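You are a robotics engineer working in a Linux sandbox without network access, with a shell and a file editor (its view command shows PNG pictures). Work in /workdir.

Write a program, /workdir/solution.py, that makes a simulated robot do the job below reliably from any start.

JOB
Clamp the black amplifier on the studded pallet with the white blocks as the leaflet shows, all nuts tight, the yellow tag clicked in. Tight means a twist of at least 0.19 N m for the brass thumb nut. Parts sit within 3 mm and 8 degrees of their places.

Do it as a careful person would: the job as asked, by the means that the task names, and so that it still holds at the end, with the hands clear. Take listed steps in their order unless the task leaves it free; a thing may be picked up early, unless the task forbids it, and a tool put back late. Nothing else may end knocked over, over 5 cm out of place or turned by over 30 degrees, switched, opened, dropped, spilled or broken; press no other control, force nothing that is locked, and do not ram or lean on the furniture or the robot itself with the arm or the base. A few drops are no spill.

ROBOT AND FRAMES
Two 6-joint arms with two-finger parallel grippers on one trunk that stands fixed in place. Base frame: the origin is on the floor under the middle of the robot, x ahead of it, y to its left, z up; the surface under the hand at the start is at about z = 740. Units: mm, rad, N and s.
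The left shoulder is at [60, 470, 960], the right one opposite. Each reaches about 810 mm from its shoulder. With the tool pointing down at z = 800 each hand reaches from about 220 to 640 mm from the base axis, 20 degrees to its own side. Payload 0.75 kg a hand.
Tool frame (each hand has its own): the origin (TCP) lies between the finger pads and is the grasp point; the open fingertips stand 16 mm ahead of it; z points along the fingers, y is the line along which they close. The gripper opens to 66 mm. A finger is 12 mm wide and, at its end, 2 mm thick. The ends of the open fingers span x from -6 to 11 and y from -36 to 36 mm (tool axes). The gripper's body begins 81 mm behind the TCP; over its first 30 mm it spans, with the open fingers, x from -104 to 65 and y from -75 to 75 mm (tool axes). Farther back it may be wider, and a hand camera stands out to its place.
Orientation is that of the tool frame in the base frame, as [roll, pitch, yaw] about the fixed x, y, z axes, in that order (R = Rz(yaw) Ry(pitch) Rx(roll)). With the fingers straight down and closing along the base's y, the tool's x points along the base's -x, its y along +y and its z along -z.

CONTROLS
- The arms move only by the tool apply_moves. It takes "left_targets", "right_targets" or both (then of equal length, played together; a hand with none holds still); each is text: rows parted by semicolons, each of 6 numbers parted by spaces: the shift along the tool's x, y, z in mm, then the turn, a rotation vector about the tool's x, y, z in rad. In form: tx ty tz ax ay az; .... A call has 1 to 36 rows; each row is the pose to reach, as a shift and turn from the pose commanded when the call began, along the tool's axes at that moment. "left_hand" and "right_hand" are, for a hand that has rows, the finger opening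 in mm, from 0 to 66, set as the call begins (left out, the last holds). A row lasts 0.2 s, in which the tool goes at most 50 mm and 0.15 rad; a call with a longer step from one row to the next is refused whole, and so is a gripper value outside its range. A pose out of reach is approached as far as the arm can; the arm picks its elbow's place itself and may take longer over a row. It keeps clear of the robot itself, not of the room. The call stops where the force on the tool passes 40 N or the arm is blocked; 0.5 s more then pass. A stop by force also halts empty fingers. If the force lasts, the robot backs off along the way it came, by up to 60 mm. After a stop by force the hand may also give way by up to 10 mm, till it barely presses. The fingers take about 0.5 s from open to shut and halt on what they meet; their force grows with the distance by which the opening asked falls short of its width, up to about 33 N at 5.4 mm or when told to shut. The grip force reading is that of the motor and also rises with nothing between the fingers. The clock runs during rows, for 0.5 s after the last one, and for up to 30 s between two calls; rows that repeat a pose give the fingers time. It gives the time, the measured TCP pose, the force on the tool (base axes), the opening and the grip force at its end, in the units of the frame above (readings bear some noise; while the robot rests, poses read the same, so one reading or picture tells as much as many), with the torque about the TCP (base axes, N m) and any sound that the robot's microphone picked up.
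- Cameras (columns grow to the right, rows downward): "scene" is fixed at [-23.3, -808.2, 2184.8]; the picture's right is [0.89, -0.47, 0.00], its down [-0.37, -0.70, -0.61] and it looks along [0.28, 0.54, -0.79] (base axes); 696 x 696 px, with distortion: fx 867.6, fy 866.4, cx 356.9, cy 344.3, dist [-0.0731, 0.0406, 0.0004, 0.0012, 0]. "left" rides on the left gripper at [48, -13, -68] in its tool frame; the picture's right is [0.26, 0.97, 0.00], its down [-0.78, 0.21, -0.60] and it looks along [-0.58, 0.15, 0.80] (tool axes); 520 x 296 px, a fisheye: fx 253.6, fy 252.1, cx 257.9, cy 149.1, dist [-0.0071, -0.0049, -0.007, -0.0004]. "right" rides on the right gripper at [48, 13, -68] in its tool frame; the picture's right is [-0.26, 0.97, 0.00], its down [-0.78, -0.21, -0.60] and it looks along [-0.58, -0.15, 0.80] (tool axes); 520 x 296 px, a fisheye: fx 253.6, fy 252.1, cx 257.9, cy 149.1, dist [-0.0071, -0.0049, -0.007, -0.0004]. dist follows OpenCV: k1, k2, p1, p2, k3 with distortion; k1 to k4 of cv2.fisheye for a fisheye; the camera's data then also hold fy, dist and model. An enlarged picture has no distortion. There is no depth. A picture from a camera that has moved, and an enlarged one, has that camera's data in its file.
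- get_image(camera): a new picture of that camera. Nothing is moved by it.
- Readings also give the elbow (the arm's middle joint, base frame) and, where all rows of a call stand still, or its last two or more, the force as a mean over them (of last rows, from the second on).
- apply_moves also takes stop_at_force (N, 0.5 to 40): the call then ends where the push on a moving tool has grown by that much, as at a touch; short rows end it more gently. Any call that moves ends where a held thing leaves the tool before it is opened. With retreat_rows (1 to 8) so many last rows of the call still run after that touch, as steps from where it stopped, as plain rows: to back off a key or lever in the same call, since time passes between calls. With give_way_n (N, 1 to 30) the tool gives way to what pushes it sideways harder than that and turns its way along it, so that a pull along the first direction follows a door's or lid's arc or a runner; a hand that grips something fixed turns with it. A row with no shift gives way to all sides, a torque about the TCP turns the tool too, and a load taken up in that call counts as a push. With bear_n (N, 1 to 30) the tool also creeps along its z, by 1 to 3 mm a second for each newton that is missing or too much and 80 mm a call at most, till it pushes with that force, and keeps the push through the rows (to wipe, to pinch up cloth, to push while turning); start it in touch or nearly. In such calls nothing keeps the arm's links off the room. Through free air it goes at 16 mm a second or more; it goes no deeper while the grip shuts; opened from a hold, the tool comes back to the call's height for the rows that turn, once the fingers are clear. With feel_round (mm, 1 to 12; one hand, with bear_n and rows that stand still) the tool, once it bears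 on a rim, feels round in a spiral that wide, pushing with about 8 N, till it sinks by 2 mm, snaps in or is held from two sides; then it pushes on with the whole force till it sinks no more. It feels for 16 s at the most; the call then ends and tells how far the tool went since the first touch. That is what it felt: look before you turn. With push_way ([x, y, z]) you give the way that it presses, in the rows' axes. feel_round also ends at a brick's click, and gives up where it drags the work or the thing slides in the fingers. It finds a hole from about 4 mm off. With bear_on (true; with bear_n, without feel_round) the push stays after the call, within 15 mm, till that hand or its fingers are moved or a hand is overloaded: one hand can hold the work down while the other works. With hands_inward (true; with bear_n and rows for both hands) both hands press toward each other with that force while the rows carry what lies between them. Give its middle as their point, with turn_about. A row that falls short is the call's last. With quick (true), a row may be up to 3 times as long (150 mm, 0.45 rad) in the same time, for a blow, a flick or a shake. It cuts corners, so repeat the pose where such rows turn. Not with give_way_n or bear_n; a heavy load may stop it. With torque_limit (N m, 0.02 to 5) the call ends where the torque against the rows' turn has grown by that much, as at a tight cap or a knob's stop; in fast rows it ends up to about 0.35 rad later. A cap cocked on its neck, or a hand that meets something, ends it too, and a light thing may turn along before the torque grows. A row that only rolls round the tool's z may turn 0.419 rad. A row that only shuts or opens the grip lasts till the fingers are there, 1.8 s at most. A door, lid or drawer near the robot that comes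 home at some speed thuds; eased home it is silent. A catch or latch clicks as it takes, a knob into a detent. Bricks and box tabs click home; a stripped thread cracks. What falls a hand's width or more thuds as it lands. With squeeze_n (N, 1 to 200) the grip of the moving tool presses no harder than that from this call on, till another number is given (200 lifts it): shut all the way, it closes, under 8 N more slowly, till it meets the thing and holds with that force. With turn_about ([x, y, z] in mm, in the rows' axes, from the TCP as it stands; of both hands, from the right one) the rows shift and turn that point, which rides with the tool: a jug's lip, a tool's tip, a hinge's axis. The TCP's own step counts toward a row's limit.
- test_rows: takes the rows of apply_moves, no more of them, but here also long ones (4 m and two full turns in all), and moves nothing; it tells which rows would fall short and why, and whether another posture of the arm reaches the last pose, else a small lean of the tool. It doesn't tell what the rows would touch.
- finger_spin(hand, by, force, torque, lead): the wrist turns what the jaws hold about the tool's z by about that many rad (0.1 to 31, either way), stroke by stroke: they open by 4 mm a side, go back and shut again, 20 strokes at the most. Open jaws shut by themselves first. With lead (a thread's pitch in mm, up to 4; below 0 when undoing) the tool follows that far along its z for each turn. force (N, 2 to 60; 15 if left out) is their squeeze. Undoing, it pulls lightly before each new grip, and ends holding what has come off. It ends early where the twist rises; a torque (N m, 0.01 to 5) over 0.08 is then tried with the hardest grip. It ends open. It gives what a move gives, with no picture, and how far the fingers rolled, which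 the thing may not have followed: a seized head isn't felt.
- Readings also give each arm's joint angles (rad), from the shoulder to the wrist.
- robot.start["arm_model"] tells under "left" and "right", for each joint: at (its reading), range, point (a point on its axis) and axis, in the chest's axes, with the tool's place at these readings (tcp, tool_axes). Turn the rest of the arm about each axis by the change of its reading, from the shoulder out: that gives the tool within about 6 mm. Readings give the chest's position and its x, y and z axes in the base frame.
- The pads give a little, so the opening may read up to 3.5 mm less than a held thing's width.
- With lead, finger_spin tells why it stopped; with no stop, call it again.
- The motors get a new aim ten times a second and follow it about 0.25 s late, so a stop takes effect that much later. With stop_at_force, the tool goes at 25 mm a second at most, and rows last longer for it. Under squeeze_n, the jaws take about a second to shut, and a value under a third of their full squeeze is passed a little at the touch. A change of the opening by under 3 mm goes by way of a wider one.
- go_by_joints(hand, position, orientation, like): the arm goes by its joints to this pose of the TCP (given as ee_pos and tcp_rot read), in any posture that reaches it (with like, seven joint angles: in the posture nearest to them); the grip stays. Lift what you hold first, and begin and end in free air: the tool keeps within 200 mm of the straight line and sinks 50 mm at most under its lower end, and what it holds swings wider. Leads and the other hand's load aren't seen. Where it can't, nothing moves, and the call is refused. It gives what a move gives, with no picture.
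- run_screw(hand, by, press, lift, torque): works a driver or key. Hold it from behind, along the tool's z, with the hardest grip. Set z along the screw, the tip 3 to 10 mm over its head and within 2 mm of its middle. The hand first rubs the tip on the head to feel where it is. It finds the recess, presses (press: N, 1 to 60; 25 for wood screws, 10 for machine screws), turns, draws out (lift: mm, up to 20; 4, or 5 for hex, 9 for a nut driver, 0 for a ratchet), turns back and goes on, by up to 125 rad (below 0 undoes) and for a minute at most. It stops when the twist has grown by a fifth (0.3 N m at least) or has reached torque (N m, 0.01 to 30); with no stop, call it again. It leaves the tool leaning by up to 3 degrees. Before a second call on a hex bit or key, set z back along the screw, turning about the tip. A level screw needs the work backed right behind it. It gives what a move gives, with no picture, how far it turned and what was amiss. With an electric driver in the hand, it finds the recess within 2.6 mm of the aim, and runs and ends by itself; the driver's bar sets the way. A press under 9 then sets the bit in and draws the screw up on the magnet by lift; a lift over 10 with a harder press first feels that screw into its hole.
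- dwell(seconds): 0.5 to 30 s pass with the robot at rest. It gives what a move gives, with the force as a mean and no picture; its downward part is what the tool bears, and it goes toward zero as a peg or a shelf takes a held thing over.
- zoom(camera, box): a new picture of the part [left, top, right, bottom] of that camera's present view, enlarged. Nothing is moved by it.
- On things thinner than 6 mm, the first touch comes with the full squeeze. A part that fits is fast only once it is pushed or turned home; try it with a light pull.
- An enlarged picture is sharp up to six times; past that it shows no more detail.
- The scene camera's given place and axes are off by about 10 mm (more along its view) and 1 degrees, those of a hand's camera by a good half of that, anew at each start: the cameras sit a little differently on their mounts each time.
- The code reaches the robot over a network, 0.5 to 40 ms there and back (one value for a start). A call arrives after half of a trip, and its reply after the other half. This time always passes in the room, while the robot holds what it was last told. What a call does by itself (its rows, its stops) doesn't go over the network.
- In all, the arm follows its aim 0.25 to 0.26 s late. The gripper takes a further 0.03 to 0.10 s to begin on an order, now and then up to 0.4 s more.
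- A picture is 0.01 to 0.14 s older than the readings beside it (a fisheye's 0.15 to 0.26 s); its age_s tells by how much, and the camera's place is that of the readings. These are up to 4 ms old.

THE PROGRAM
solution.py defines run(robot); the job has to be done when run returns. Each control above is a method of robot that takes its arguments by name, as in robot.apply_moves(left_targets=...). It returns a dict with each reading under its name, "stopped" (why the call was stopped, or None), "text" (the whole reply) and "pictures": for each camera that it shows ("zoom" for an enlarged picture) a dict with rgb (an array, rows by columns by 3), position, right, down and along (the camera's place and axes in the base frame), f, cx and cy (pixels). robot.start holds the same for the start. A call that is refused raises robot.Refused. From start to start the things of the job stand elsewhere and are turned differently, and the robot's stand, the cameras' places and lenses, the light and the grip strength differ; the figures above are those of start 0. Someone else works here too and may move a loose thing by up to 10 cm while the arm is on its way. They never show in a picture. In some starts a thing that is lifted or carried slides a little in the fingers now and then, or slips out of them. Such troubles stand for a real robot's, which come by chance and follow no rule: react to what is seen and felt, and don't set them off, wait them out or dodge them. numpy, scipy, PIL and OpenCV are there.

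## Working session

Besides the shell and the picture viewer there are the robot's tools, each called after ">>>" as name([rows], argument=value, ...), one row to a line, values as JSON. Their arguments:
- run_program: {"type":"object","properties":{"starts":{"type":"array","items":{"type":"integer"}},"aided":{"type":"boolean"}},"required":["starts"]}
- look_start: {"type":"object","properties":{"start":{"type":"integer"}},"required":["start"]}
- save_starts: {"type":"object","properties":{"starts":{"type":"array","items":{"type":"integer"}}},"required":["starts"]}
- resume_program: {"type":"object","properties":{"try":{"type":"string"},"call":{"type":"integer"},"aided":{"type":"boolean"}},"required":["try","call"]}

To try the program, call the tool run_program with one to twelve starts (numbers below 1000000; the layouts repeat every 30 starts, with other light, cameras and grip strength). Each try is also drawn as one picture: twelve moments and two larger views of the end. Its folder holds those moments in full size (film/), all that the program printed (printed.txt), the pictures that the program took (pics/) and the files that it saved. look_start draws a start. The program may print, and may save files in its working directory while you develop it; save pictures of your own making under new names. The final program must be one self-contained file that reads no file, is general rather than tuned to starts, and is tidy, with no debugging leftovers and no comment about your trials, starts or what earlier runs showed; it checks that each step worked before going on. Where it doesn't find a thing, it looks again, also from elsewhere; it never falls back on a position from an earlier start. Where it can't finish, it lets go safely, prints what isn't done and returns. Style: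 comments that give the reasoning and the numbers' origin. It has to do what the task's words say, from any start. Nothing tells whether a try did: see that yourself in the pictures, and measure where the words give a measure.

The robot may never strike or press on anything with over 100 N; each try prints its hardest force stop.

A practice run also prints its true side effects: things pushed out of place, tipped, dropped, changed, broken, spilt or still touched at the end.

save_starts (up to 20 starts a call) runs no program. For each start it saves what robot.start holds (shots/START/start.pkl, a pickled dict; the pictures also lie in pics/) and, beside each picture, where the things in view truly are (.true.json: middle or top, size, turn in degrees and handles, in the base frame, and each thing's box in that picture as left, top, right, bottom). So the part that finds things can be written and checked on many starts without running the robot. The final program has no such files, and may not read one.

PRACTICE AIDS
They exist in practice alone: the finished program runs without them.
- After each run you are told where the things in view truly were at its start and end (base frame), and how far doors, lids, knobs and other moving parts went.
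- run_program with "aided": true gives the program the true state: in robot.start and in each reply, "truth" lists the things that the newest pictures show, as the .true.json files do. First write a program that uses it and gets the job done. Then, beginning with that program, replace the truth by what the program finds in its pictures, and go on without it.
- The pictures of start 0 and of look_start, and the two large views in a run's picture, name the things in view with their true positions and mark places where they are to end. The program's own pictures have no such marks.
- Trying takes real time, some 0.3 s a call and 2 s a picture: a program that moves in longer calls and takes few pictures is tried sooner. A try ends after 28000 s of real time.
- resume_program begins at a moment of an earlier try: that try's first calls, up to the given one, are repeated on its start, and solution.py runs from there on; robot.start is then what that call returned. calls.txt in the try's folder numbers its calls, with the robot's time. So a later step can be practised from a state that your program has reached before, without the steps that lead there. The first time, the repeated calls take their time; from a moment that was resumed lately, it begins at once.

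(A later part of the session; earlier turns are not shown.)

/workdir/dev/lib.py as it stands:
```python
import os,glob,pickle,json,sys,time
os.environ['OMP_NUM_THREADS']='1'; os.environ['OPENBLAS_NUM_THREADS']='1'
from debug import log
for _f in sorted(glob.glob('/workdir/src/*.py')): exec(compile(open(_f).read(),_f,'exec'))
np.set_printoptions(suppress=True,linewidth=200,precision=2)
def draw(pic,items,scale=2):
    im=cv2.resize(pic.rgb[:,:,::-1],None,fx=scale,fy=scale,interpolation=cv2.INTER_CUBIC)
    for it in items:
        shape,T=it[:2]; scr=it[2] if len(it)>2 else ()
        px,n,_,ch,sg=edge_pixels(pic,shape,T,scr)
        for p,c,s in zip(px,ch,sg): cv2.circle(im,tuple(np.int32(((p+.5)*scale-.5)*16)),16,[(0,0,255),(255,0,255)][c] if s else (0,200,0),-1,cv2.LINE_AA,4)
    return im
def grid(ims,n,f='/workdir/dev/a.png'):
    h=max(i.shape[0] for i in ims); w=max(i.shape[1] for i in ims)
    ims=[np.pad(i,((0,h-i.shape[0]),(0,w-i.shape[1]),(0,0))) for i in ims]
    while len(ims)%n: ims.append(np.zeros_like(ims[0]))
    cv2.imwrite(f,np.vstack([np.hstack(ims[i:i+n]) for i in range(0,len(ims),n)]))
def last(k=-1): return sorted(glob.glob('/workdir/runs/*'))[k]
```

```bash
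cd /workdir; cat src/50_room.py src/55_route.py
```

```text
# ---------------------------------------------------------------------------
# What is where, and which moves keep clear of it.
# ---------------------------------------------------------------------------

def balls(low, high, radius=16.0):
    """Balls (x, y, z, radius) that fill a box and stand some mm out of it."""
    low, high = np.array(low) + 8, np.array(high) - 8
    lines = [np.linspace(a, b, int((b - a) / 20) + 2) for a, b in zip(low, high)]
    return [(*centre, radius) for centre in itertools.product(*lines)]


# The gripper behind its fingers, as seen in the scene camera: rail, motor, the
# bracket on one side, the camera on the other, and the wrist.
GRIPPER = np.array(balls((-28, -77, -103), (25, 77, -68)) + balls((-45, -35, -135), (20, 35, -100))
                   + balls((-125, -28, -140), (-40, 28, -88)) + balls((33, -28, -85), (63, 28, -53))
                   + [(0, 0, z, 40) for z in (-150, -175, -200)])


@functools.lru_cache
def hand_balls(opening):
    fingers = []
    for back in (0, 3, 6, 10, 14, 19, 24, 30, 37, 45, 54, 64):
        x0, x1, y0, y1 = Fingers(opening).section(back)
        fingers += [(x, s * y, FINGER_TIP - back, 0.06 * back) for x in np.linspace(x0, x1, 3 + back // 12)
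                    for y in np.linspace(y0, y1 + (6 if back > 40 else 0), 2 + back // 25) for s in (1, -1)]
    return np.vstack([fingers, GRIPPER])


def link_balls(arm, T):
    """The upper arm and the forearm, with the motor near its end, for the tool at T."""
    q = inverse(arm.shoulder, T)
    elbow = arm.shoulder + UPPER_ARM * (rot_z(q[0]) @ rot_y(q[1] + BEND))[:, 2]
    wrist = T[:3, 3] - HAND * T[:3, 2]
    return np.r_[np.c_[np.linspace(arm.shoulder, elbow, 10), np.full(10, 45)],
                 np.c_[np.linspace(elbow, wrist, 13), [45] * 4 + [32] * 5 + [48] * 3 + [40]]]


def moved_balls(T, some):
    return np.c_[apply(T, some[:, :3]), some[:, 3]]


def backed(T, distance):
    """The tool drawn back along its fingers."""
    return shifted(T, -distance * T[:3, 2])


class Room:
    """The table, the pallet, the parts and the furniture, as far as they are known."""

    def __init__(self, arms):
        self.arms, self.parts = arms, []
        self.table, self.pallet, self.pallet_lost = TABLE, None, False
        self.front = self.right = self.left = None          # the table's edges
        self.furniture = []                                 # (shape, pose)

    def set_table(self, front, right, left):
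        self.front, self.right, self.left = front, right, left
        # A shelf's post stands against the table's right edge, 230 mm behind its front;
        # the shelf's boards lie well above and well below the table's top.
        shelf = Shape([[(228, -40, -700), (272, 0, 1200)], [(228, -900, 235), (1000, 0, 1200)]])
        self.furniture = [(shelf, flat(front, right, self.table))]

    def set_leaflet(self, foot):
        """foot lies in the middle of its front edge; it is 420 mm wide and leans back by 35 degrees."""
        self.furniture.append((Shape([[(0, -210, -150), (200, 210, 320)]]), foot @ pose(rotation=rot_y(35 * DEG))))

    def set_pallet(self, T):
        self.pallet, self.pallet_lost = flat(*T[:2, 3], self.table + PLATE, yaw_of(T)), False
        for part in self.parts:
            if part.place is not None:
                part.T = self.pallet @ part.place

    def on_table(self, point):
        return (point[0] > self.front and self.right < point[1] < self.left
                and self.furniture[-1][0].distance(apply(inv(self.furniture[-1][1]), point + 30 * UP)) > 0)

    def ground(self, point):
        """The height at which a loose thing lies at this place."""
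        return self.table + PLATE * (PALLET.distance(apply(inv(self.pallet), (*point[:2], self.table + 5))) < 0)

    def laid(self, kind, T, on_ground=True):
        """T, made to lie level in the nearest of the kind's stances."""
        stance = max(kind.stances, key=lambda stance: stance[2, :3] @ T[2, :3])
        level = T @ inv(stance)
        height = self.ground(apply(T, kind.middle)) if on_ground else level[2, 3]
        return flat(*level[:2, 3], height, yaw_of(level)) @ stance

    def add(self, part):
        if part:
            self.parts.append(part)

    def drop(self, part):
        self.parts = [other for other in self.parts if other is not part]

    def missing(self):
        return any(len(self.loose(kind)) < len(self.free_places(kind)) for kind in STEPS)

    def free_places(self, kind):
        return [place for place in kind.places
                if all(norm(place[:2, 3] - part.place[:2, 3]) > 10 for part in self.fitted(kind))]

    def loose(self, kind=None):
        return [part for part in self.parts if part.place is None and kind in (None, part.kind)]

    def fitted(self, kind=None):
        return [part for part in self.parts if part.place is not None and kind in (None, part.kind)]

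    def things(self, without=None):
        return [(PALLET, self.pallet)] + [(part.kind.shape, part.T) for part in self.parts if part is not without]

    def gap(self, some, without=None, extra=()):
        """The least room that the balls leave, less the margin that each kind of obstacle needs."""
        points, radii = some[:, :3], some[:, 3]
        height = points[:, 2] - radii - self.table
        gaps = [height.min() + 1]
        gaps += [(shape.distance(apply(inv(T), points)) - radii).min() - 10 for shape, T in self.furniture]
        low = height < 100                                  # nothing on the table is taller
        for shape, T in self.things(without) + list(extra):
            near = low & (norm(points - T[:3, 3], axis=1) - radii < shape.extent + 20)
            if near.any():
                gaps.append((shape.distance(apply(inv(T), points[near])) - radii[near]).min())
        return min(gaps)

    def arm_gap(self, arm, T, opening, without=None, extra=()):
        return self.gap(np.r_[moved_balls(T, hand_balls(opening)), link_balls(arm, T)], without, extra)

    def roomy_opening(self, arm, T, width, part, at, need):
        """The widest opening at which the hand can come to T round the part, lying at at, and go again."""
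        for spare in (16, 10):
            opening = min(width + spare, OPEN)
            if all(self.arm_gap(arm, U, opening, part, [(part.kind.shape, at)]) > need
                   for U in (T, backed(T, 10), backed(T, 25), backed(T, 50), lifted(T, 15), lifted(T, 40))):
                return opening
        return None

    def free_spots(self, part, keep_free=()):
        """Level places where the part may wait, with room for the fingers round it."""
        radius = part.kind.radius
        grid = itertools.product(np.arange(self.front + radius + 15, 640, 30),
                                 np.arange(self.right + radius + 15, self.left - radius - 15, 30))
        spots = np.array([(x, y, self.table) for x, y in grid])
        spots = spots[PALLET.distance(apply(inv(self.pallet), spots)) > radius + 12]
        if radius < 45 and not keep_free:
            spots = np.r_[spots, apply(self.pallet, [(x, y, 0) for x in (-108, 108) for y in (-90, -45, 0, 45, 90)]
                                       + [(x, y, 0) for x in (-60, 0, 60) for y in (-85, 85)])]
        posts = [(Shape(cylinders=PALLET.cylinders), self.pallet)]
        for shape, T in posts + self.things(part)[1:] + self.furniture + list(keep_free):
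            spots = spots[shape.distance(apply(inv(T), spots + 5 * UP)) > radius + 12]
        return spots


# ---------------------------------------------------------------------------
# Planning. Many parts lie where only a leaning hand gets at them, or beyond
# the arm that can fit them; those are put down on the way and taken anew.
# ---------------------------------------------------------------------------

Move = collections.namedtuple("Move", "part arm grasp width opening target is_last cost")
REGRASP = 1.5           # putting a part down on the way counts as much as this strain


def strains(room, kind, poses):
    """Each arm's strain in each of the kind's grasps of a part at each of the poses."""
    table = np.full((len(room.arms), len(poses), len(kind.grasps)), np.inf, np.float32)
    rise = np.einsum("ij,gjk->igk", poses[:, 2, :3], kind.grasps[:, :3, 1:3])
    i, g = np.nonzero((abs(rise[..., 0]) < 0.4) & (rise[..., 1] < -0.45))     # jaws level, hand from above
    for a, arm in enumerate(room.arms):
        table[a, i, g] = arm.strain(poses[i] @ kind.grasps[g])
    return table


def cheapest_chain(room, parts, goals, waits, need, barred):
    """The first move of the least awkward way from one of the parts to one of the goals.

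    Costs come from the reach alone; clearance is checked only along the cheapest
    way, and a grasp that fails is struck out.
    """
    kind = parts[0].kind
    poses = np.array([part.T for part in parts] + list(goals) + list(waits))
    first, ends = len(parts), len(parts) + len(goals)
    cost = strains(room, kind, poses)
    used = np.nonzero(np.isfinite(cost).any((0, 1)))[0]
    cost, openings = cost[:, :, used], {}
    for (a, i, g), value in np.ndenumerate(cost[:, :first]):
        if np.isfinite(value) and barred(room.arms[a], parts[i], kind.grasps[used[g]]):
            cost[a, i, g] += 2 * REGRASP
    while len(used):
        to_go = np.full(len(poses), np.inf, np.float32)
        to_go[first:ends] = 0
        for _ in range(4 if len(waits) else 1):
            held = (cost + to_go[:, None]).min(1)
            to_go[ends:] = (cost[:, ends:] + held[:, None]).min((0, 2), initial=np.inf) + REGRASP
        held = (cost + to_go[:, None]).min(1)
        total = cost[:, :first] + held[:, None]
        if not np.isfinite(total.min()):
            break
        a, i, g = np.unravel_index(total.argmin(), total.shape)
        part, chain = parts[i], []
        while True:
            j = (cost[a, :, g] + to_go).argmin()
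            chain += [(a, i, g), (a, j, g)]
            if j < ends:
                break
            i, (a, g) = j, np.unravel_index((cost[:, j] + held).argmin(), held.shape)
        for a, i, g in chain:
            if (a, i, g) not in openings:
                openings[a, i, g] = room.roomy_opening(room.arms[a], poses[i] @ kind.grasps[used[g]],
                                                       kind.widths[used[g]], part, poses[i], need)
            if openings[a, i, g] is None:
                cost[a, i, g] = np.inf
        if all(openings[link] for link in chain):
            a, j, g = chain[1]
            return Move(part, room.arms[a], kind.grasps[used[g]], kind.widths[used[g]],
                        (openings[chain[0]], openings[chain[1]]), poses[j], j < ends, total.min())
    return None


def plan(room, parts, goals, barred=lambda *_: False):
    """The next move that brings one of the parts (of one kind) towards one of the goals."""
    kind = parts[0].kind
    if kind.is_round:
        goals = [goal @ turn for goal in goals for turn in TURNS]
    for need in (2.2, 1.0):
        move = cheapest_chain(room, parts, goals, [], need, barred)
        if move is None or move.cost > REGRASP + 0.3:
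            spots = room.free_spots(parts[0] if len(parts) == 1 else Part(kind, None))
            # The spots that both arms reach best, and some nearest to each shoulder's side.
            far = np.array([[arm.radius(spot) for spot in spots] for arm in room.arms])
            order = [np.argsort(far.max(0))[:20], *np.argsort(abs(far - 450) + 0.5 * far[::-1], axis=1)[:, :6]]
            waits = [shifted(turn, spot) for spot in spots[np.unique(np.concatenate(order))] for turn in TURNS[::2]]
            move = cheapest_chain(room, parts, goals, waits, need, barred)
        if move:
            return move
    return None


def raised(arm, T, some, level):
    """T lifted till the balls are above the level, and drawn in if the arm needs that."""
    some = moved_balls(T, some)
    return arm.nearest(lifted(T, max(0, level - (some[:, 2] - some[:, 3]).min())))


def route(room, arm, goal, opening):
    """Poses that lead up, across and down to the goal. A load is carried as low as
    is safe, in case it slips. Where the straight way is barred, the hand goes by
    way of a place in front of the robot and turns there."""
    some = hand_balls(opening) if arm.load is None else np.r_[
        hand_balls(round(arm.opening)), np.pad(apply(arm.hold, arm.load.kind.points), ((0, 0), (0, 1)))]

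    def gap(a, b):
        poses = [arm.tool(q) for q in arm.line(arm.joints(a), arm.joints(b), 15)]
        return min(room.gap(np.r_[moved_balls(T, some), link_balls(arm, T)]) for T in poses)

    start, options = arm.tool(), []
    hub = (330, 130 * arm.side, room.table)
    turns = [pointing(hub, arm.heading(hub), 0, np.clip(arm.joints(T)[5], -2.8, 2.8)) for T in (start, goal)]
    # A moving tool strays by some 10 mm; at the ends only the room that is there can be asked for.
    first, last = (min(gap(T, T), 12) - 2 for T in (start, goal))
    for via, height in itertools.product(([], turns), (45, 62, 82, 130) if arm.load else (85, 130)):
        poses = [raised(arm, T, some, room.table + height) for T in (start, *via, goal)]
        spare = min(gap(start, poses[0]) - first, gap(poses[-1], goal) - last,
                    *(gap(a, b) - 12 for a, b in zip(poses, poses[1:])))
        options.append((spare, poses + [goal]))
        if spare >= 0:
            break
    spare, poses = max(options, key=lambda option: option[0])
    log("route", arm.name, spare, len(options), poses)
    if spare < -12:
        raise Trouble(f"the {arm.name} hand has no free way")
    return poses
```

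```bash
cd /workdir; cat src/60_finding.py src/35_calibration.py src/25_fingers.py
```

```text
# ---------------------------------------------------------------------------
# Finding things by their colour on the green table, then by their edges.
# ---------------------------------------------------------------------------

GOOD_FIT = 0.62         # share of matched edges: over 0.7 where the thing is, under 0.4 elsewhere
CELL, CORNER, CELLS = 3.0, np.array([130.0, -600.0]), (260, 400)    # a grid over all that the arms reach
GRID = CORNER + CELL * np.moveaxis(np.indices(CELLS), 0, -1)


def from_above(picture, image, height):
    """An image of the picture's size on the grid, as if all it shows lay at this height."""
    points = apply(inv(picture.pose), np.dstack([GRID, np.full(CELLS, height)]))
    pixels = picture.project(points).astype(np.float32)
    pixels[~picture.shows(pixels) | (points[..., 2] < 0)] = -9
    return cv2.remap(image, pixels, None, cv2.INTER_NEAREST)


def table_colour(picture):
    """The table's colour for this camera: that of the least red third of the grey and green in front."""
    ahead = (abs(GRID[..., 0] - 450) < 200) & (abs(GRID[..., 1]) < 350)
    found = from_above(picture, picture.rgb, TABLE)[ahead] + 4.0
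    found = found[(found[:, 1] > 45) & (abs(found[:, 2] / found[:, 1] - 1) < 0.3)]
    red = found[:, 0] / found[:, 1]
    return np.median(found[red <= np.percentile(red, 10) + 0.06], axis=0)


def colours(picture):
    """Each pixel's class, or 0 where the room isn't seen. Beside the table, white has
    1.36 times as much red for its green, a rest twice the blue, and brass under half."""
    r, g, b = ((cv2.GaussianBlur(picture.rgb.astype(np.float32), (0, 0), 0.7) + 4) / picture.green).transpose(2, 0, 1)
    classes = np.select([(b > 1.4 * g) & (b > 0.35), (b < 0.68 * g) & (r > 1.15 * g), g < 0.45, r < 1.17 * g, g > 1.05],
                        [BLUE, GOLD, BLACK, GREEN, WHITE], GREY)
    return classes.astype(np.uint8) * picture.open


def best_matches(image, inside, around, yaws, allowed):
    """For each yaw the best (score, x, y, yaw) of a box on the grid: the image is to be
    high in the box inside and low in the rest of the box around (x0, x1, y0, y1)."""
    reach = int(norm(np.abs(around).reshape(2, 2).max(1)) / CELL)
    offsets = CELL * (np.moveaxis(np.indices((2 * reach + 1,) * 2), 0, -1) - reach)
    found = []
    for yaw in yaws:
        x, y = np.moveaxis(offsets @ rot_z(yaw)[:2, :2], -1, 0)
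        core, whole = ((x > x0) & (x < x1) & (y > y0) & (y < y1) for x0, x1, y0, y1 in (inside, around))
        rim = whole & ~core
        score = cv2.filter2D(image, -1, core / core.sum() - rim / rim.sum(), borderType=cv2.BORDER_CONSTANT)
        best = np.where(allowed, score, -9).argmax()
        found.append((score.flat[best], *GRID.reshape(-1, 2)[best], yaw))
    return sorted(found, reverse=True)


def find_pallet(picture, screens=()):
    """The pallet's fit, or None: a white square on green, then the quarter turn that suits its marks."""
    classes = from_above(picture, colours(picture), TABLE + PLATE)
    image = (classes == WHITE) - 1.0 * (classes == GREEN)
    allowed = (abs(GRID[..., 0] - 450) < 220) & (abs(GRID[..., 1]) < 300)
    _, x, y, yaw = best_matches(image, (-135, 135) * 2, (-170, 170) * 2, np.arange(0, 90, 5) * DEG, allowed)[0]
    expected = inv(picture.pose) @ flat(x, y, TABLE + PLATE, yaw)
    for doubt in (spread((12, 12, 20), (3, 3, 4)), spread((8, 8, 10), (2, 2, 2))):
        fits = [locate(picture, PALLET, expected @ flat(0, 0, 0, turn), doubt, screens)
                for turn in np.arange(4) * np.pi / 2]
        best = max(fits, key=lambda fit: fit.share)
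        expected = best.T
    return best if best.share > GOOD_FIT and best.matched > 80 else None


def map_furniture(room, pictures):
    """The table's edges and the leaflet's foot, from where the pictures show green."""
    maps = np.array([from_above(picture, colours(picture), room.table) for picture in pictures])
    green = (maps == GREEN).sum(0) > 0.4 * (maps > 0).sum(0)
    _, labels, sizes, _ = cv2.connectedComponentsWithStats(green.astype(np.uint8))
    table = labels == 1 + sizes[1:, cv2.CC_STAT_AREA].argmax()
    x, y = GRID[table.sum(1) > 50, 0, 0], GRID[0, table.sum(0) > 50, 1]
    room.set_table(x.min(), y.min(), y.max())
    image = ((maps == WHITE).any(0) & ~green) - 1.0 * green
    image[PALLET.distance(apply(inv(room.pallet), np.dstack([GRID, np.full(CELLS, room.table + 5)]))) < 10] = -1
    allowed = (abs(GRID[..., 0] - 700) < 150) & (abs(GRID[..., 1]) < 300)
    _, x, y, yaw = best_matches(image, (0, 40, -212, 212), (-30, 40, -250, 250), np.arange(-20, 21) * DEG, allowed)[0]
    room.set_leaflet(flat(x, y, room.table, yaw))


def silhouette(picture, points, T):
    """The convex outline in the picture of points that are given in the frame T."""
    seen = apply(inv(picture.pose) @ T, points)
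    seen[:, 2] = np.maximum(seen[:, 2], 5)
    return cv2.convexHull(picture.project(seen).astype(np.float32))


def painted(picture, outline, margin=0):
    mask = cv2.fillConvexPoly(np.zeros_like(picture.open), np.rint(outline).astype(np.int32), 1)
    return cv2.dilate(mask, np.ones((2 * margin + 1,) * 2, np.uint8)) > 0


def middle_of(outline):
    m = cv2.moments(outline)
    return np.array([m["m10"], m["m01"]]) / max(m["m00"], 1e-6)


def at_height(picture, pixels, height):
    rays = picture.rays(pixels) @ picture.pose[:3, :3].T
    return picture.pose[:3, 3] + rays * ((height - picture.pose[2, 3]) / np.minimum(rays[..., 2:], -0.05))


def strange_patches(room, picture):
    """(kind, outline, place) of each whole patch on the table that no known thing explains."""
    classes = colours(picture)
    scale = int(1 + 3 * picture.focal[0] / (picture.pose[2, 3] - room.table))       # about 3 mm, in pixels
    covers = [(kind, painted(picture, silhouette(picture, points, T), scale)) for kind, points, T in
              [(STUD, PALLET.samples[:, :3], room.pallet)] + [(p.kind, p.kind.points, p.T) for p in room.parts]]
    blind = cv2.dilate(1 - picture.open, np.ones((5, 5), np.uint8), borderValue=1) > 0
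    found = []
    for kind in (AMPLIFIER, REST, NUT, BLOCK):
        mask = classes == kind.colour
        for other, cover in covers:
            # Most things have some black and white on them, and the amplifier a brown patch.
            if kind.colour in (WHITE, BLACK, other.colour) or other is AMPLIFIER:
                mask &= ~cover
        mask = cv2.morphologyEx(mask.astype(np.uint8), cv2.MORPH_OPEN, np.ones((scale // 3 + 1,) * 2, np.uint8))
        _, labels, sizes, _ = cv2.connectedComponentsWithStats(mask)
        for label in np.nonzero(sizes[1:, cv2.CC_STAT_AREA] > 25)[0] + 1:
            patch = labels == label
            outline = cv2.convexHull(np.argwhere(patch)[:, ::-1].astype(np.float32))
            ground = at_height(picture, outline[:, 0], room.table + 10)
            size = cv2.contourArea(ground[:, :2].astype(np.float32)) / kind.radius ** 2
            is_label = kind is BLOCK and (classes[painted(picture, outline, scale) & ~patch] == BLACK).mean() > 0.25
            if 0.7 < size < 7 and room.on_table(ground.mean(0)) and not blind[patch].any() and not is_label:
                # For its green, the tag has at most 0.3 of the table's blue, and brass at least 0.4.
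                _, g, b = ((picture.rgb[patch] + 4.0) / picture.green).T
                found.append((TAG if kind is NUT and np.percentile(b / g, 25) < 0.35 else kind, outline, ground.mean(0)))
    return found


def fit_in_room(picture, shape, T, covariance, hidden_by=()):
    """locate() with poses in the base frame."""
    back = inv(picture.pose)
    fit = locate(picture, shape, back @ T, covariance, [(other, back @ place) for other, place in hidden_by])
    log("fit", [k.name for k in STEPS if k.shape is shape], fit.T, fit.matched, fit.visible, back @ T)
    fit.T, fit.good = picture.pose @ fit.T, fit.share > GOOD_FIT and fit.matched > 25
    return fit


def lying_doubt(T, mm, degrees):
    """Covariance for a part that lies level, but may be off sideways and turned by so much."""
    return carried(pose(rotation=T[:3, :3].T), spread((mm, mm, 1.5), (0.5, 0.5, degrees)))


def identify(room, picture, kind, outline):
    """The part that a patch shows, or None: the poses whose outlines suit best are tried by their edges."""
    guesses, area = [], cv2.contourArea(outline)
    seen = at_height(picture, middle_of(outline), room.table + 15)
    for stance in kind.stances:
        ranked = []
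        for turn in TURNS[:1] if kind.is_round and abs(stance[2, 2]) > 0.9 else TURNS:
            T = shifted(turn @ stance, (*seen[:2], room.ground(seen)))
            for _ in range(2):
                T = shifted(T, seen - at_height(picture, middle_of(silhouette(picture, kind.points, T)), seen[2]))
            own = silhouette(picture, kind.points, T)
            common = cv2.intersectConvexConvex(own, outline)[0]
            ranked.append((common / (area + cv2.contourArea(own) - common), T))
        guesses += sorted(ranked, key=lambda guess: -guess[0])[:6]
    fits = [fit_in_room(picture, kind.shape, T, lying_doubt(T, 2, 6), room.things())
            for overlap, T in sorted(guesses, key=lambda guess: -guess[0])[:12] if overlap > 0.5]
    best = max(fits, key=lambda fit: fit.share, default=None)
    return Part(kind, room.laid(kind, best.T)) if best and best.good else None


def forget_missing(room, picture):
    """Strike out the loose parts whose places are in plain view and lack their colour."""
    classes, eye = colours(picture), picture.pose[:3, 3]
    for part in room.loose():
        outline = silhouette(picture, part.kind.points, part.T)
        if (picture.shows(outline).all() and norm(part.middle() - eye) < 600
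                and not any(shape.hides(apply(inv(T), [part.middle()]), apply(inv(T), eye))[0]
                            for shape, T in room.things(part))
                and (classes[painted(picture, outline)] == part.kind.colour).mean() < 0.12):
            log("forget", part.kind.name, part.T)
            room.parts.remove(part)
# ---------------------------------------------------------------------------
# Calibration. The hands truly lie up to 6 degrees from where they are read.
# Joint offsets and a misplaced camera explain that, and views of the pallet
# and of the fingers tell both.
# ---------------------------------------------------------------------------

TABLE = 740.0
PALLET, CLOSE_UP = pallet_shape(), [130, 10, 410, 290]


def solve(residuals, x, rounds=4):
    """Gauss-Newton; gives the solution and its covariance."""
    for _ in range(rounds):
        r = residuals(x)
        J = np.array([residuals(x + step) - r for step in 1e-5 * np.eye(len(x))]).T / 1e-5
        covariance = inv(J.T @ J)
        x = x - covariance @ J.T @ r
    return x, covariance


def whitener(covariance):
    return inv(np.linalg.cholesky(covariance))


class Calibration:
    """The unknowns are both arms' errors and the pallet's x, y, z and yaw."""

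    def __init__(self, arms, pallet):
        self.arms, self.views = arms, []
        self.x = self.first = np.r_[np.zeros(24), pallet[:3, 3], yaw_of(pallet)]
        arm = np.r_[np.full(6, 2 * DEG), np.full(3, 3.0), np.full(3, 0.7 * DEG)]
        self.deviation = np.r_[arm, arm, 25, 25, 1.5, 4 * DEG]
        self.covariance = np.diag(self.deviation ** 2)

    def predict(self, x, arm, q):
        """The pallet (or, without joints, the tool) in the frame of the arm's camera."""
        errors = x[:24].reshape(2, 12)[self.arms.index(arm)]
        if q is None:
            return inv(arm.eye(errors))
        return inv(arm.tool(q, errors) @ arm.eye(errors)) @ flat(*x[24:])

    def residuals(self, x):
        parts = [W @ step_of(back @ self.predict(x, arm, q)) for arm, q, back, W in self.views]
        # A view that fits far worse than it should counts less and less.
        return np.concatenate([(x - self.first) / self.deviation]
                              + [r / (1 + r @ r / 40) ** 0.25 for r in parts])

    def add(self, arm, q, fit, slack):
        self.views.append((arm, q, inv(fit.T), whitener(fit.covariance + carried(inv(fit.T), slack))))
        self.x, self.covariance = solve(self.residuals, self.x)
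        for arm, errors in zip(self.arms, self.x[:24].reshape(2, 12)):
            arm.errors = errors

    def doubt(self, arm):
        """Covariance of the pallet's pose as the arm's camera will see it."""
        back = inv(self.predict(self.x, arm, arm.q))
        J = np.array([step_of(back @ self.predict(self.x + step, arm, arm.q))
                      for step in 1e-5 * np.eye(len(self.x))]).T / 1e-5
        return J @ self.covariance @ J.T

    def view_pallet(self, arm):
        picture = arm.look()
        fit = locate(picture, PALLET, self.predict(self.x, arm, arm.q), 2 * self.doubt(arm) + spread(1.5, 0.4))
        good = fit.share > 0.6 and fit.matched > 60
        if good:
            self.add(arm, arm.q, fit, spread(0.4, 0.1))
        log("calview", arm.name, fit.matched, fit.visible)
        return good

    def view_fingers(self, arm):
        picture = arm.look(CLOSE_UP, masked=False)
        fit = locate(picture, Fingers(arm.opening), inv(arm.mount), carried(arm.mount, spread(3, 1)))
        if fit.share > 0.7:
            self.add(arm, None, fit, spread(0.2, 0.1))
        log("calfinger", arm.name, fit.matched, fit.visible)
        return fit.share > 0.7

    def tour(self, arm):
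        """Views from above the pallet in which each joint takes different angles."""
        for along, height, turn, lean, roll in ((-150, 220, 0, 0, 0), (-60, 110, 0, 0, 0), (-30, 100, 0, 0, 1.3),
                                                (0, 100, 0, 0, 2.5), (0, 100, 0.9, 0.4, 0), (20, 100, 0, 0.5, 0),
                                                (0, 100, -0.9, 0.4, 0), (0, 100, 0, 0, -2.5), (-30, 100, 0, 0, -1.3),
                                                (-170, 100, 0, 0, 0)):
            pallet = flat(*self.x[24:])
            heading = arm.heading(pallet[:3, 3])
            for radius in np.arange(arm.radius(pallet[:3, 3]) + along, 200, -10):
                place = arm.shoulder + radius * rot_z(heading)[:, 0]
                T = pointing((*place[:2], TABLE + PLATE + height), heading + turn, lean, roll)
                if arm.reaches(shifted(T, 15 * rot_z(heading)[:, 0])):
                    arm.go(T, rest=2)
                    if along == -60:
                        self.view_fingers(arm)
                    self.view_pallet(arm)
                    break


class Fingers:
    """Both fingers at an opening, in the tool's frame (measured in the hand's pictures).

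    Each is a wedge: 9.8 mm wide and 2 mm thick at its tip, and growing from there.
    """

    def __init__(self, opening):
        self.inner = opening / 2 + 0.1

    def section(self, back):
        """Low and high x, inner and outer |y| at so many mm behind the tip."""
        return -1.9 - 0.355 * back, 7.9 + 0.2 * back, self.inner + 0.1 * back, self.inner + 2.06 + 0.437 * back

    def edges(self, eye):
        """Their outline, in the form of Shape.edges."""
        rows = []
        for s in (1, -1):
            def corner(back, i, j):
                section = self.section(back)
                return np.array([section[i], s * section[j], FINGER_TIP - back])
            for a, b, inward in ((corner(0, 0, 2) + (1.5, 0, 0), corner(0, 1, 2) - (1.5, 0, 0), (0, 0, -1)),
                                 (corner(2, 0, 2), corner(45, 0, 2), (1, 0, 0)),
                                 (corner(2, 1, 3), corner(30, 1, 3), (0, -s, 0))):
                rows += [[*point, *(b - a) / norm(b - a), *inward, LIGHT, -1] for point in np.linspace(a, b, 14)]
        return np.array(rows)

    def mask(self, picture, eye):
        """Strike the fingers and their knuckles from the picture's open part."""
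        for s in (1, -1):
            for backs in zip(range(0, 70, 10), range(10, 80, 10)):
                corners = []
                for back in backs:
                    x0, x1, y0, y1 = self.section(back)
                    knuckle = np.clip(back - 30, 0, 14)
                    corners += [(x, s * y, FINGER_TIP + 0.5 - back) for x in np.linspace(x0 - 0.6, x1 + 0.6, 3)
                                for y in np.linspace(y0 - 0.6, y1 + 0.6 + 1.6 * knuckle, 4)]
                points = apply(inv(eye), corners)
                points[:, 2] = np.maximum(points[:, 2], 5)
                cv2.fillConvexPoly(picture.open, cv2.convexHull(picture.project(points).astype(np.int32)), 0)
```

```bash
cd /workdir; cat src/10_shapes.py src/20_vision.py; cat dev/an.py
```

```text
# ---------------------------------------------------------------------------
# Shapes: solids for sight lines and clearance, and edges for pose fitting.
# ---------------------------------------------------------------------------

LIGHT, YELLOW = 0, 1        # the two picture channels in which edges are sought
UP = np.array([0.0, 0.0, 1.0])


class Shape:
    """A union of boxes and upright cylinders, with marks on their top faces.

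    outline is (channel, sign): how the thing differs from what lies behind it.
    """

    def __init__(self, boxes=(), cylinders=(), outline=(LIGHT, 1), pitch=2.0):
        self.boxes = np.array(boxes, float).reshape(-1, 2, 3)           # low, high corner
        self.cylinders = np.array(cylinders, float).reshape(-1, 5)      # x, y, r, low z, high z
        self.outline, self.pitch = outline, pitch
        # No point of it is farther from its origin than this.
        self.extent = max([norm(abs(box).max(0)) for box in self.boxes]
                          + [np.hypot(np.hypot(x, y) + r, high) for x, y, r, _, high in self.cylinders])
        # A row: point, the normals of the two faces that meet there, mark, outline sign.
        self.samples = np.zeros((0, 11))
        self.sides = []

    def _add(self, points, first, second, mark, sign=None):
        rows = np.full((len(points), 11), float(self.outline[1] if sign is None else sign))
        rows[:, :3], rows[:, 3:6], rows[:, 6:9], rows[:, 9] = points, first, second, mark
        if not mark:
            # Where two solids join flush there is no edge to be seen.
            aside = 0.3 * (rows[:, 3:6] - rows[:, 6:9])
            rows = rows[(self.distance(points + aside) > 0.1) & (self.distance(points - aside) > 0.1)]
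        self.samples = np.vstack([self.samples, rows])

    def line(self, a, b, first, second, mark=0):
        a, b = np.array(a, float), np.array(b, float)
        count = max(2, int(norm(b - a) / self.pitch))
        self._add(a + np.outer((np.arange(count) + 0.5) / count, b - a), first, second, mark)

    def circle(self, centre, radius, face=UP, mark=0, sign=None, arc=(0, 2 * np.pi)):
        """mark is 1 where the inside is lighter, -1 where it is darker."""
        count = max(12, int(radius * (arc[1] - arc[0]) / min(self.pitch, 3)))
        angle = arc[0] + (arc[1] - arc[0]) * (np.arange(count) + 0.5) / count
        outward = np.c_[np.cos(angle), np.sin(angle), 0 * angle]
        self._add(np.array(centre) + radius * outward, face, outward, mark, sign)

    def rectangle(self, x0, x1, y0, y1, z, mark, sides=(0, 1, 2, 3)):
        corners = [(x0, y0, z), (x1, y0, z), (x1, y1, z), (x0, y1, z), (x0, y0, z)]
        outward = [(0, -1, 0), (1, 0, 0), (0, 1, 0), (-1, 0, 0)]
        for i in sides:
            self.line(corners[i], corners[i + 1], UP, outward[i], mark)

    def box_edges(self, box, top_only=False):
        axes = np.eye(3)
        for (i, j, k), (s, t) in itertools.product([(2, 0, 1), (2, 1, 0), (0, 1, 2)],
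                                                   itertools.product((0, 1), repeat=2)):
            if top_only and (i != 2 or s == 0):
                continue
            a = np.zeros(3)
            a[i], a[j], a[k] = box[s][i], box[t][j], box[0][k] + 0.8     # corners are rounded
            b = a.copy()
            b[k] = box[1][k] - 0.8
            self.line(a, b, axes[i] * (2 * s - 1), axes[j] * (2 * t - 1))

    def distance(self, points):
        """Signed distance of the points from the nearest solid."""
        points = np.asarray(points, float)
        best = np.full(points.shape[:-1], 1e6)
        for low, high in self.boxes:
            d = np.maximum(low - points, points - high)
            best = np.minimum(best, norm(np.maximum(d, 0), axis=-1) + np.minimum(d.max(-1), 0))
        for x, y, r, low, high in self.cylinders:
            a = np.hypot(points[..., 0] - x, points[..., 1] - y) - r
            b = np.maximum(low - points[..., 2], points[..., 2] - high)
            best = np.minimum(best, np.hypot(np.maximum(a, 0), np.maximum(b, 0))
                              + np.minimum(np.maximum(a, b), 0))
        return best

    def hides(self, points, eye, grow=-0.15):
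        """Which of the points lie behind a solid (grown by so much) as seen from eye."""
        ray = eye - points
        ray[abs(ray) < 1e-9] = 1e-9
        hidden = np.zeros(len(points), bool)
        for low, high in self.boxes:
            a, b = (low - grow - points) / ray, (high + grow - points) / ray
            hidden |= np.maximum(np.minimum(a, b).max(1), 0) < np.minimum(np.maximum(a, b).min(1), 1)
        length2 = (ray[:, :2] ** 2).sum(1)
        for x, y, r, low, high in self.cylinders:
            off = points[:, :2] - (x, y)
            middle = -(off * ray[:, :2]).sum(1) / length2
            half = np.sqrt(np.maximum(middle ** 2 - ((off ** 2).sum(1) - (r + grow) ** 2) / length2, 0))
            a, b = (low - grow - points[:, 2]) / ray[:, 2], (high + grow - points[:, 2]) / ray[:, 2]
            hidden |= (np.maximum(np.maximum(middle - half, np.minimum(a, b)), 0)
                       < np.minimum(np.minimum(middle + half, np.maximum(a, b)), 1))
        return hidden

    def edges(self, eye):
        """Visible edge points: point, tangent, way to the telling side, channel, sign."""
        point, first, second, signs = np.split(self.samples, [3, 6, 9], axis=1)
        mark, sign = signs.T
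        view = eye - point
        view /= norm(view, axis=1)[:, None]
        facing1, facing2 = (first * view).sum(1), (second * view).sum(1)
        front1, front2 = facing1 > 0, facing2 > 0
        crease = front1 & front2
        # Light falls from above, so a top face is the lighter one at a crease.
        keep = np.where(mark != 0, facing1 > 0.15,
                        np.where(crease, (first[:, 2] > 0.5) & (np.minimum(facing1, facing2) > 0.1),
                                 front1 | front2))
        inward = np.where(front1[:, None], -second, -first)
        channel = np.where((mark != 0) | crease, LIGHT, self.outline[0])
        sign = np.where(mark != 0, mark, np.where(crease, 1, sign))
        rows = [np.c_[point, np.cross(first, second), inward, channel, sign][keep]]
        for x, y, r, low, high, side_channel, side_sign in self.sides:
            towards = eye[:2] - (x, y)
            heights = np.linspace(low, high, max(3, int((high - low) / min(self.pitch, 2))))
            for s in (1, -1):
                a = np.arctan2(towards[1], towards[0]) + s * np.arccos(min(1, r / norm(towards)))
                row = [x + r * np.cos(a), y + r * np.sin(a), 0, 0, 0, 1, -np.cos(a), -np.sin(a), 0,
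                       side_channel, side_sign]
                rows.append(np.tile(row, (len(heights), 1)))
                rows[-1][:, 2] = heights
        rows = np.vstack(rows)
        return rows[~self.hides(rows[:, :3], eye)]


# All sizes below were measured in enlarged pictures of the things. A part's frame
# lies in the middle of its underside; the pallet's lies in the middle of its top
# face, with x towards its tab.

PLATE = 12.0                                    # the pallet's top above the table
STUDS = [(x, y) for x in (42.0, -42.0) for y in (49.3, -49.3)]
STUD_TOP, PIN_TOP, RING_TOP = 32.0, 8.0, 6.0
PINS = [(x, y) for x in (66.0, -66.0) for y in (16.0, -16.0)]
RING = (108.0, -78.0)
BLOCK_HOLE, BLOCK_TOP, NUT_TOP, TAG_TOP = -5.45, 17.6, 29.0, 16.0
REST_SEAT, AMP_TOP = 9.0, 26.8


def pallet_shape():
    shape = Shape([[(-140, -137, -PLATE), (140, 137, 0)], [(139, -13.8, -PLATE), (153.5, 18.1, 0)]],
                  [(x, y, 3, 0, STUD_TOP) for x, y in STUDS] + [(x, y, 3, 0, PIN_TOP) for x, y in PINS]
                  + [(*RING, 17, 0, RING_TOP)], pitch=5.0)
    for box in shape.boxes:
        shape.box_edges(box, top_only=True)
    shape.rectangle(-138, 150, 1.45, 2.95, 0, -1, sides=(0, 2))         # the scribed line
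    for y in (117.5, -117.5):                                           # the hand slots
        shape.rectangle(-54, 50, y - 8.9, y + 8.9, 0, -1, sides=(0, 2))
        shape.rectangle(-59, 50, y - 4, y + 4, 0, -1, sides=(3,))
        shape.circle((50, y, 0), 8.9, mark=-1, arc=(-1.5, 1.5))
    shape.circle((*RING, RING_TOP), 17, sign=-1)                        # the ring is grey
    shape.circle((*RING, 0.4), 17, face=-UP, sign=-1)
    shape.sides = [(x, y, 3, 3, STUD_TOP - 2, LIGHT, -1) for x, y in STUDS]
    return shape


def stud_shape():
    shape = Shape(cylinders=[(0, 0, 3, 0, STUD_TOP)])
    shape.circle((0, 0, STUD_TOP), 3)
    return shape


def rest_shape():
    shape = Shape([[(-16, -36, 0), (16, 36, 8.8)], [(8, -36, 0), (16, 36, 18.8)],
                   [(-1.8, -36, 0), (16, -28, 18.8)], [(-1.8, 28, 0), (16, 36, 18.8)]],
                  outline=(YELLOW, -1))
    for box in shape.boxes:
        shape.box_edges(box)
    for y in (16, -16):
        shape.circle((-2, y, 8.8), 3.5, mark=-1)
    return shape


def amplifier_shape():
    shape = Shape([[(-75, -27, 0), (75, 27, AMP_TOP)], [(-63.9, -42.4, 0), (63.9, 42.4, 2.5)]],
                  outline=(LIGHT, -1), pitch=3.0)
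    for box in shape.boxes:
        shape.box_edges(box)
    shape.rectangle(13.5, 69.7, -22.6, 22.6, AMP_TOP, 1)                # the label
    return shape


def block_shape():
    shape = Shape([[(-21, -13, 0), (21, 0.9, BLOCK_TOP)], [(-21, -13, 12.5), (21, 13, BLOCK_TOP)]],
                  outline=(LIGHT, 0), pitch=1.5)
    for box in shape.boxes:
        shape.box_edges(box)
    for radius in (3.3, 5.22):                                          # the bore and its sleeve
        shape.circle((0, BLOCK_HOLE, BLOCK_TOP), radius, mark=-1)
    return shape


def nut_shape():
    shape = Shape(cylinders=[(0, 0, 12.4, 19.9, 28.3), (0, 0, 11.6, 20, NUT_TOP), (0, 0, 6.3, 0, 20)],
                  outline=(YELLOW, 1), pitch=1.5)
    shape.circle((0, 0, NUT_TOP), 11.6)
    shape.circle((0, 0, 19.9), 12.4, face=-UP)
    shape.circle((0, 0, 0), 6.3, face=-UP)
    shape.circle((0, 0, NUT_TOP), 3.3, mark=-1)
    shape.sides = [(0, 0, 12.4, 21, 27.5, YELLOW, 1), (0, 0, 6.3, 1, 19, YELLOW, 1)]
    return shape


def tag_shape():
    shape = Shape(cylinders=[(0, 0, 13, 0.7, 15.3), (0, 0, 12.3, 0, TAG_TOP)], outline=(YELLOW, 1), pitch=1.5)
    shape.circle((0, 0, 15.4), 12.9)
    shape.circle((0, 0, 0.7), 13, face=-UP)
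    shape.circle((0, 0, TAG_TOP), 7.5, mark=-1)                         # the printed ring
    shape.circle((0, 0, TAG_TOP), 6.0, mark=1)
    shape.sides = [(0, 0, 13, 2, 14, YELLOW, 1)]
    return shape


# ---------------------------------------------------------------------------
# Pictures, and fitting a shape's edges to them.
# ---------------------------------------------------------------------------

def sample(image, pixels):
    """Bilinear values of an image at an n x m array of pixels."""
    return cv2.remap(image, pixels.astype(np.float32), None, cv2.INTER_LINEAR,
                     borderMode=cv2.BORDER_REPLICATE)


class Picture:
    """A picture with its lens model. Points are in the camera's frame."""

    def __init__(self, data, green=None):
        self.rgb, self.green = np.asarray(data["rgb"]), green           # green: the table's colour
        self.size = np.array(self.rgb.shape[1::-1])
        self.focal = np.array([data["f"], data.get("fy", data["f"])])
        self.centre = np.array([data["cx"], data["cy"]])
        self.lens = data.get("model")
        self.dist = np.array(data.get("dist", ()), float)
        axes = np.array([data["right"], data["down"], data["along"]]).T
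        self.pose = pose(data["position"], Rotation.from_matrix(axes).as_matrix())
        # Square roots of the colours: shadows then count less and noise is even.
        r, g, b = np.sqrt(self.rgb.astype(np.float32)).transpose(2, 0, 1)
        self.channels = cv2.GaussianBlur(np.dstack([(r + g + b) / 3, (r + g) / 2 - b]), (0, 0), 0.6)
        # Where the picture shows the room; a fisheye has black corners.
        self.open = np.ones(self.rgb.shape[:2], np.uint8)
        if self.lens == "fisheye":
            rays = self.rays(np.dstack(np.meshgrid(*map(np.arange, self.size))))
            self.open[rays[..., 2] < np.cos(1.0)] = 0
        self._gradients = {}

    def _bend(self, angle):
        return angle * (1 + sum(k * angle ** (2 * i + 2) for i, k in enumerate(self.dist)))

    def _distort(self, xy):
        k1, k2, p1, p2, k3 = self.dist
        x, y = xy[..., 0], xy[..., 1]
        r2 = np.minimum(x * x + y * y, 1)
        scale = 1 + r2 * (k1 + r2 * (k2 + r2 * k3))
        return np.stack([x * scale + 2 * p1 * x * y + p2 * (r2 + 2 * x * x),
                         y * scale + 2 * p2 * x * y + p1 * (r2 + 2 * y * y)], -1)

    def project(self, points):
        if self.lens == "fisheye":
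            radius = norm(points[..., :2], axis=-1) + 1e-9
            angle = np.arctan2(radius, points[..., 2])
            bent = self._bend(np.minimum(angle, 1.3)) + np.maximum(angle - 1.3, 0)
            xy = points[..., :2] * (bent / radius)[..., None]
        else:
            xy = points[..., :2] / np.maximum(points[..., 2:], 1e-3)
            if self.lens:
                xy = self._distort(xy)
        return xy * self.focal + self.centre

    def rays(self, pixels):
        seen = (np.asarray(pixels, float) - self.centre) / self.focal
        if self.lens == "fisheye":
            radius = norm(seen, axis=-1) + 1e-9
            angle = radius.copy()
            for _ in range(4):
                angle += radius - self._bend(np.minimum(angle, 1.3))
            return np.concatenate([seen * (np.sin(angle) / radius)[..., None], np.cos(angle)[..., None]], -1)
        xy = seen.copy()
        for _ in range(4 if self.lens else 0):
            xy += seen - self._distort(xy)
        rays = np.concatenate([xy, np.ones_like(xy[..., :1])], -1)
        return rays / norm(rays, axis=-1)[..., None]

    def shows(self, pixels, margin=3):
        inside = ((pixels > margin) & (pixels < self.size - 1 - margin)).all(-1)
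        index = np.clip(np.rint(pixels), 0, self.size - 1).astype(int)
        return inside & (self.open[index[..., 1], index[..., 0]] > 0)

    def gradients(self, blur):
        """Both channels' slopes along x and y, scaled to the height of a step."""
        if blur not in self._gradients:
            image = cv2.GaussianBlur(self.channels, (0, 0), blur)
            dy, dx = np.gradient(image, axis=(0, 1))
            self._gradients[blur] = np.dstack([dx, dy]) * np.float32(2.5 * np.hypot(blur, 0.9))
        return self._gradients[blur]


class Fit:
    """A shape's pose in the camera's frame, its covariance, and how well it matches."""

    def __init__(self, T, covariance, matched, visible):
        self.T, self.covariance, self.matched, self.visible = T, covariance, matched, visible
        self.share = matched / max(visible, 1)


def edge_pixels(picture, shape, T, screens):
    """The shape's visible edge points: pixel, normal, slope by a step of T, channel, sign.

    screens are (shape, pose in the camera's frame) of things that may hide it.
    """
    rows = shape.edges(inv(T)[:3, 3])
    points = apply(T, rows[:, :3])
    pixel = picture.project(points)
    keep = picture.shows(pixel) & (points[:, 2] > 10)
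    for other, place in screens:
        back = inv(place)
        keep[keep] = ~other.hides(apply(back, points[keep]), back[:3, 3], grow=1.5)
    rows, points, pixel = rows[keep], points[keep], pixel[keep]
    by_shift = np.stack([picture.project(points + 0.01 * T[:3, i]) - pixel for i in range(3)], -1) / 0.01
    slope = np.concatenate([by_shift, np.cross(rows[:, None, :3], by_shift)], -1)
    tangent = np.einsum("nij,nj->ni", by_shift, rows[:, 3:6])
    normal = tangent[:, ::-1] * (1, -1) / (norm(tangent, axis=1)[:, None] + 1e-9)
    normal *= np.sign(np.einsum("ni,nij,nj->n", normal, by_shift, rows[:, 6:9]))[:, None]
    return pixel, normal, slope, rows[:, 9].astype(int), rows[:, 10]


def signed(values, channel, sign):
    """From both channels' slopes (n x m x 2) the one that tells; sign 0 takes any."""
    own = np.where(channel[:, None] == LIGHT, values[..., 0], values[..., 1]) * sign[:, None]
    return np.where(sign[:, None] == 0, np.hypot(values[..., 0], 1.5 * values[..., 1]), own)


def search(picture, shape, T, covariance, screens=()):
    """Roughly the pose, within the covariance, at which most edges lie on edges.

    Random steps are scored on a blurred picture; the best of them give the
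    spread and the blur of the next round.
    """
    random = np.random.default_rng(0)
    for _ in range(7):
        pixel, normal, slope, channel, sign = edge_pixels(picture, shape, T, screens)
        if len(pixel) < 12:
            break
        use = slice(None, None, 1 + len(pixel) // 160)
        pixel, normal, slope, channel, sign = pixel[use], normal[use], slope[use], channel[use], sign[use]
        reach = np.sqrt(np.einsum("ni,nij,jk,nlk,nl->n", normal, slope, covariance, slope, normal,
                                  optimize=True).mean())
        if reach < 1.2:
            break
        steps = random.multivariate_normal(np.zeros(6), covariance, 900, method="eigh")
        steps[0] = 0
        found = sample(picture.gradients(1 if reach < 4 else 2 if reach < 8 else 4),
                       pixel[:, None] + (slope @ steps.T).transpose(0, 2, 1))
        across = found[..., :2] * normal[:, None, :1] + found[..., 2:] * normal[:, None, 1:]
        strength = np.maximum(signed(across, channel, sign), 0)
        best = steps[np.argsort(-(strength / (strength + 1.5)).sum(0))[:20]]
        middle = best[:4].mean(0)
        covariance = 0.7 * (best - middle).T @ (best - middle) / len(best) + 0.05 * covariance
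        T = T @ motion(middle)
    return T


def refine(picture, shape, T, expected, covariance, screens=(), radii=(6, 4, 3, 2)):
    """Least squares on the distances to the nearest fitting edges, with a prior."""
    prior = inv(covariance)
    information, matched, visible = prior, 0, 0
    for radius in radii:
        pixel, normal, slope, channel, sign = edge_pixels(picture, shape, T, screens)
        visible = len(pixel)
        if visible < 12:
            return Fit(T, covariance, 0, visible)
        offsets = np.arange(-radius - 1, radius + 1.1, 0.5)
        profile = sample(picture.channels, pixel[:, None] + offsets[:, None] * normal[:, None])
        rise = signed(profile[:, 2:] - profile[:, :-2], channel, sign)
        before, here, after = rise[:, :-2], rise[:, 1:-1], rise[:, 2:]
        peak = (here >= before) & (here > after) & (here > 0.12)         # the grain stays below this
        place = offsets[2:-2] + 0.25 * (before - after) / np.minimum(before - 2 * here + after, -1e-6)
        # A weak ripple beside a strong edge comes from the camera's sharpening.
        merit = np.where(peak & (here > 0.25 * here.max(1, keepdims=True)), here / (np.abs(here) + 0.4), 0)
        along = np.einsum("ni,nij->nj", normal, slope)
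        off_prior, step, rows = step_of(inv(expected) @ T), np.zeros(6), np.arange(visible)
        for scale in (0.5 * radius, 0.35 * radius, 0.25 * radius):
            miss = place - (along @ step)[:, None]
            weight = merit / (1 + (miss / scale) ** 2) ** 2
            best = weight.argmax(1)
            # Neighbouring points err together, so each is trusted to 1 px only.
            weight = weight[rows, best]
            information = prior + (along.T * weight) @ along
            step = np.linalg.solve(information, along.T @ (weight * place[rows, best]) - prior @ off_prior)
        # An edge matches within a pixel, or within the 0.4 mm to which the shapes are known.
        matched = int(((abs(miss[rows, best]) < np.maximum(1, 0.4 * norm(along[:, :3], axis=1))) & (weight > 0)).sum())
        T = T @ motion(step)
    return Fit(T, inv(information), matched, visible)


def locate(picture, shape, expected, covariance, screens=()):
    """Fit the shape near where it is expected; the covariance is in its own frame."""
    fit = refine(picture, shape, search(picture, shape, expected, covariance, screens),
                 expected, covariance, screens)
    other = refine(picture, shape, expected, expected, covariance, screens)
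    return fit if fit.share > other.share else other


from lib import *
import sys
def getlog(r):
    d=sorted(glob.glob(f'/workdir/runs/*{r}'))[-1]; return pickle.load(open(d+'/log.pkl','rb')),d
def f1(v): return np.round(np.asarray(v,float),1).tolist()
def st6(v): return f1(np.asarray(v)/[1,1,1,DEG,DEG,DEG])
def report(r,frm=0,to=10**9,fits=True):
    L,d=getlog(r); nl=-1; step=-1; line=''
    for l in L:
        k=l[0]
        if k=='look': nl+=1
        if k=='step': step+=1
        if not frm<=step<=to and k not in('cal',): continue
        if k=='cal': print('cal',f1(l[1][24:27]),round(l[2]),l[3])
        elif k=='step': line+=f"\n#{step} t={max(l[1],l[2]):.0f} call {l[3]['ncall']} parts {len(l[3]['parts'])} "
        elif k=='move': line+=f"{l[1]} {l[2]} {f1(l[3][:2,3])}->{f1(l[5][:2,3])} lean {180-tilt_of(l[3]@l[4])/DEG:.0f} {'last' if l[6] else 'wait'} "
        elif k=='look' and fits: line+=f" [{nl}]"
        elif k=='fit' and fits: line+=f" {(l[1] or ['pal'])[0].split()[-1][:3]}{l[3]/max(l[4],1):.2f}"
        elif k=='route' and (l[2]<0 or l[3]>3): line+=f" route({l[2]:.0f},{l[3]})"
        elif k=='lower': line+=f"\n     {l[2]} h={l[3]:.1f} {st6(l[4])}"
        elif k=='fitted': line+=f"\n     fitted {st6(l[2])} {l[3]:.2f}"
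        elif k=='stroke': line+=f"\n     stroke h={l[1]:.1f} {l[2]} M={l[3]} q={l[4]:.2f} w={l[5]} {str(l[6] or '')[:30]}"
        elif k=='wrench': line+=f" ({l[1]},{l[2]*1000:.0f},{l[3]:.3f})"
        elif k=='forget': line+=f" FORGET {l[1]}"
        elif k=='trouble': line+=f"\n  !! {l[1]}"
        elif k=='note': line+=f" <{l[1:]}>"
        elif k=='play':
            t=[x for x in l[5]['text'].split('\n') if not x.startswith(('left_','right_','chest','clock')) and 'joints allow' not in x]
            if t and not (l[4].keys()&{'torque_limit'}): line+=' {'+' | '.join(t)[:200]+'}'
    print(line)
SHP={k.name:k.shape for k in STEPS}
def looks(r):
    L,d=getlog(r); out=[]; R=type('R',(),{'start':pickle.load(open('/workdir/shots/2/start.pkl','rb'))})
    for l in L:
        if l[0]=='look': out.append([l,[]])
        if l[0]=='fit': out[-1][1].append(l)
    def get(i):
        l,f=out[i]; A=Arm(R,l[1]); A.q,A.errors,A.opening=l[2:5]; p=Picture(l[5],l[6]); p.pose=A.tool()@A.eye(); Fingers(A.opening).mask(p,A.eye()); p.arm=A; p.fits=f; p.truth=l[7]; return p
    return get
def over(p,scale=1.5,all=False):
    best={}
    for i,f in enumerate(p.fits):
        k=(f[1] or ['pal'])[0]; key=i if all else (k,*(f[5][:3,3]//25))
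        if key not in best or f[3]/max(f[4],1)>best[key][0]: best[key]=(f[3]/max(f[4],1),SHP.get(k,PALLET),f[2])
    return draw(p,[b[1:] for b in best.values()],scale)
if __name__=='__main__':
    a=sys.argv
    if a[1]=='pic':
        g=looks(a[2]); grid([over(g(int(i)),1.5 if g(int(i)).lens else .85) for i in a[3:]],2 if len(a)<8 else 3)
    else: report(a[1],*[int(x) for x in a[2:]])
```

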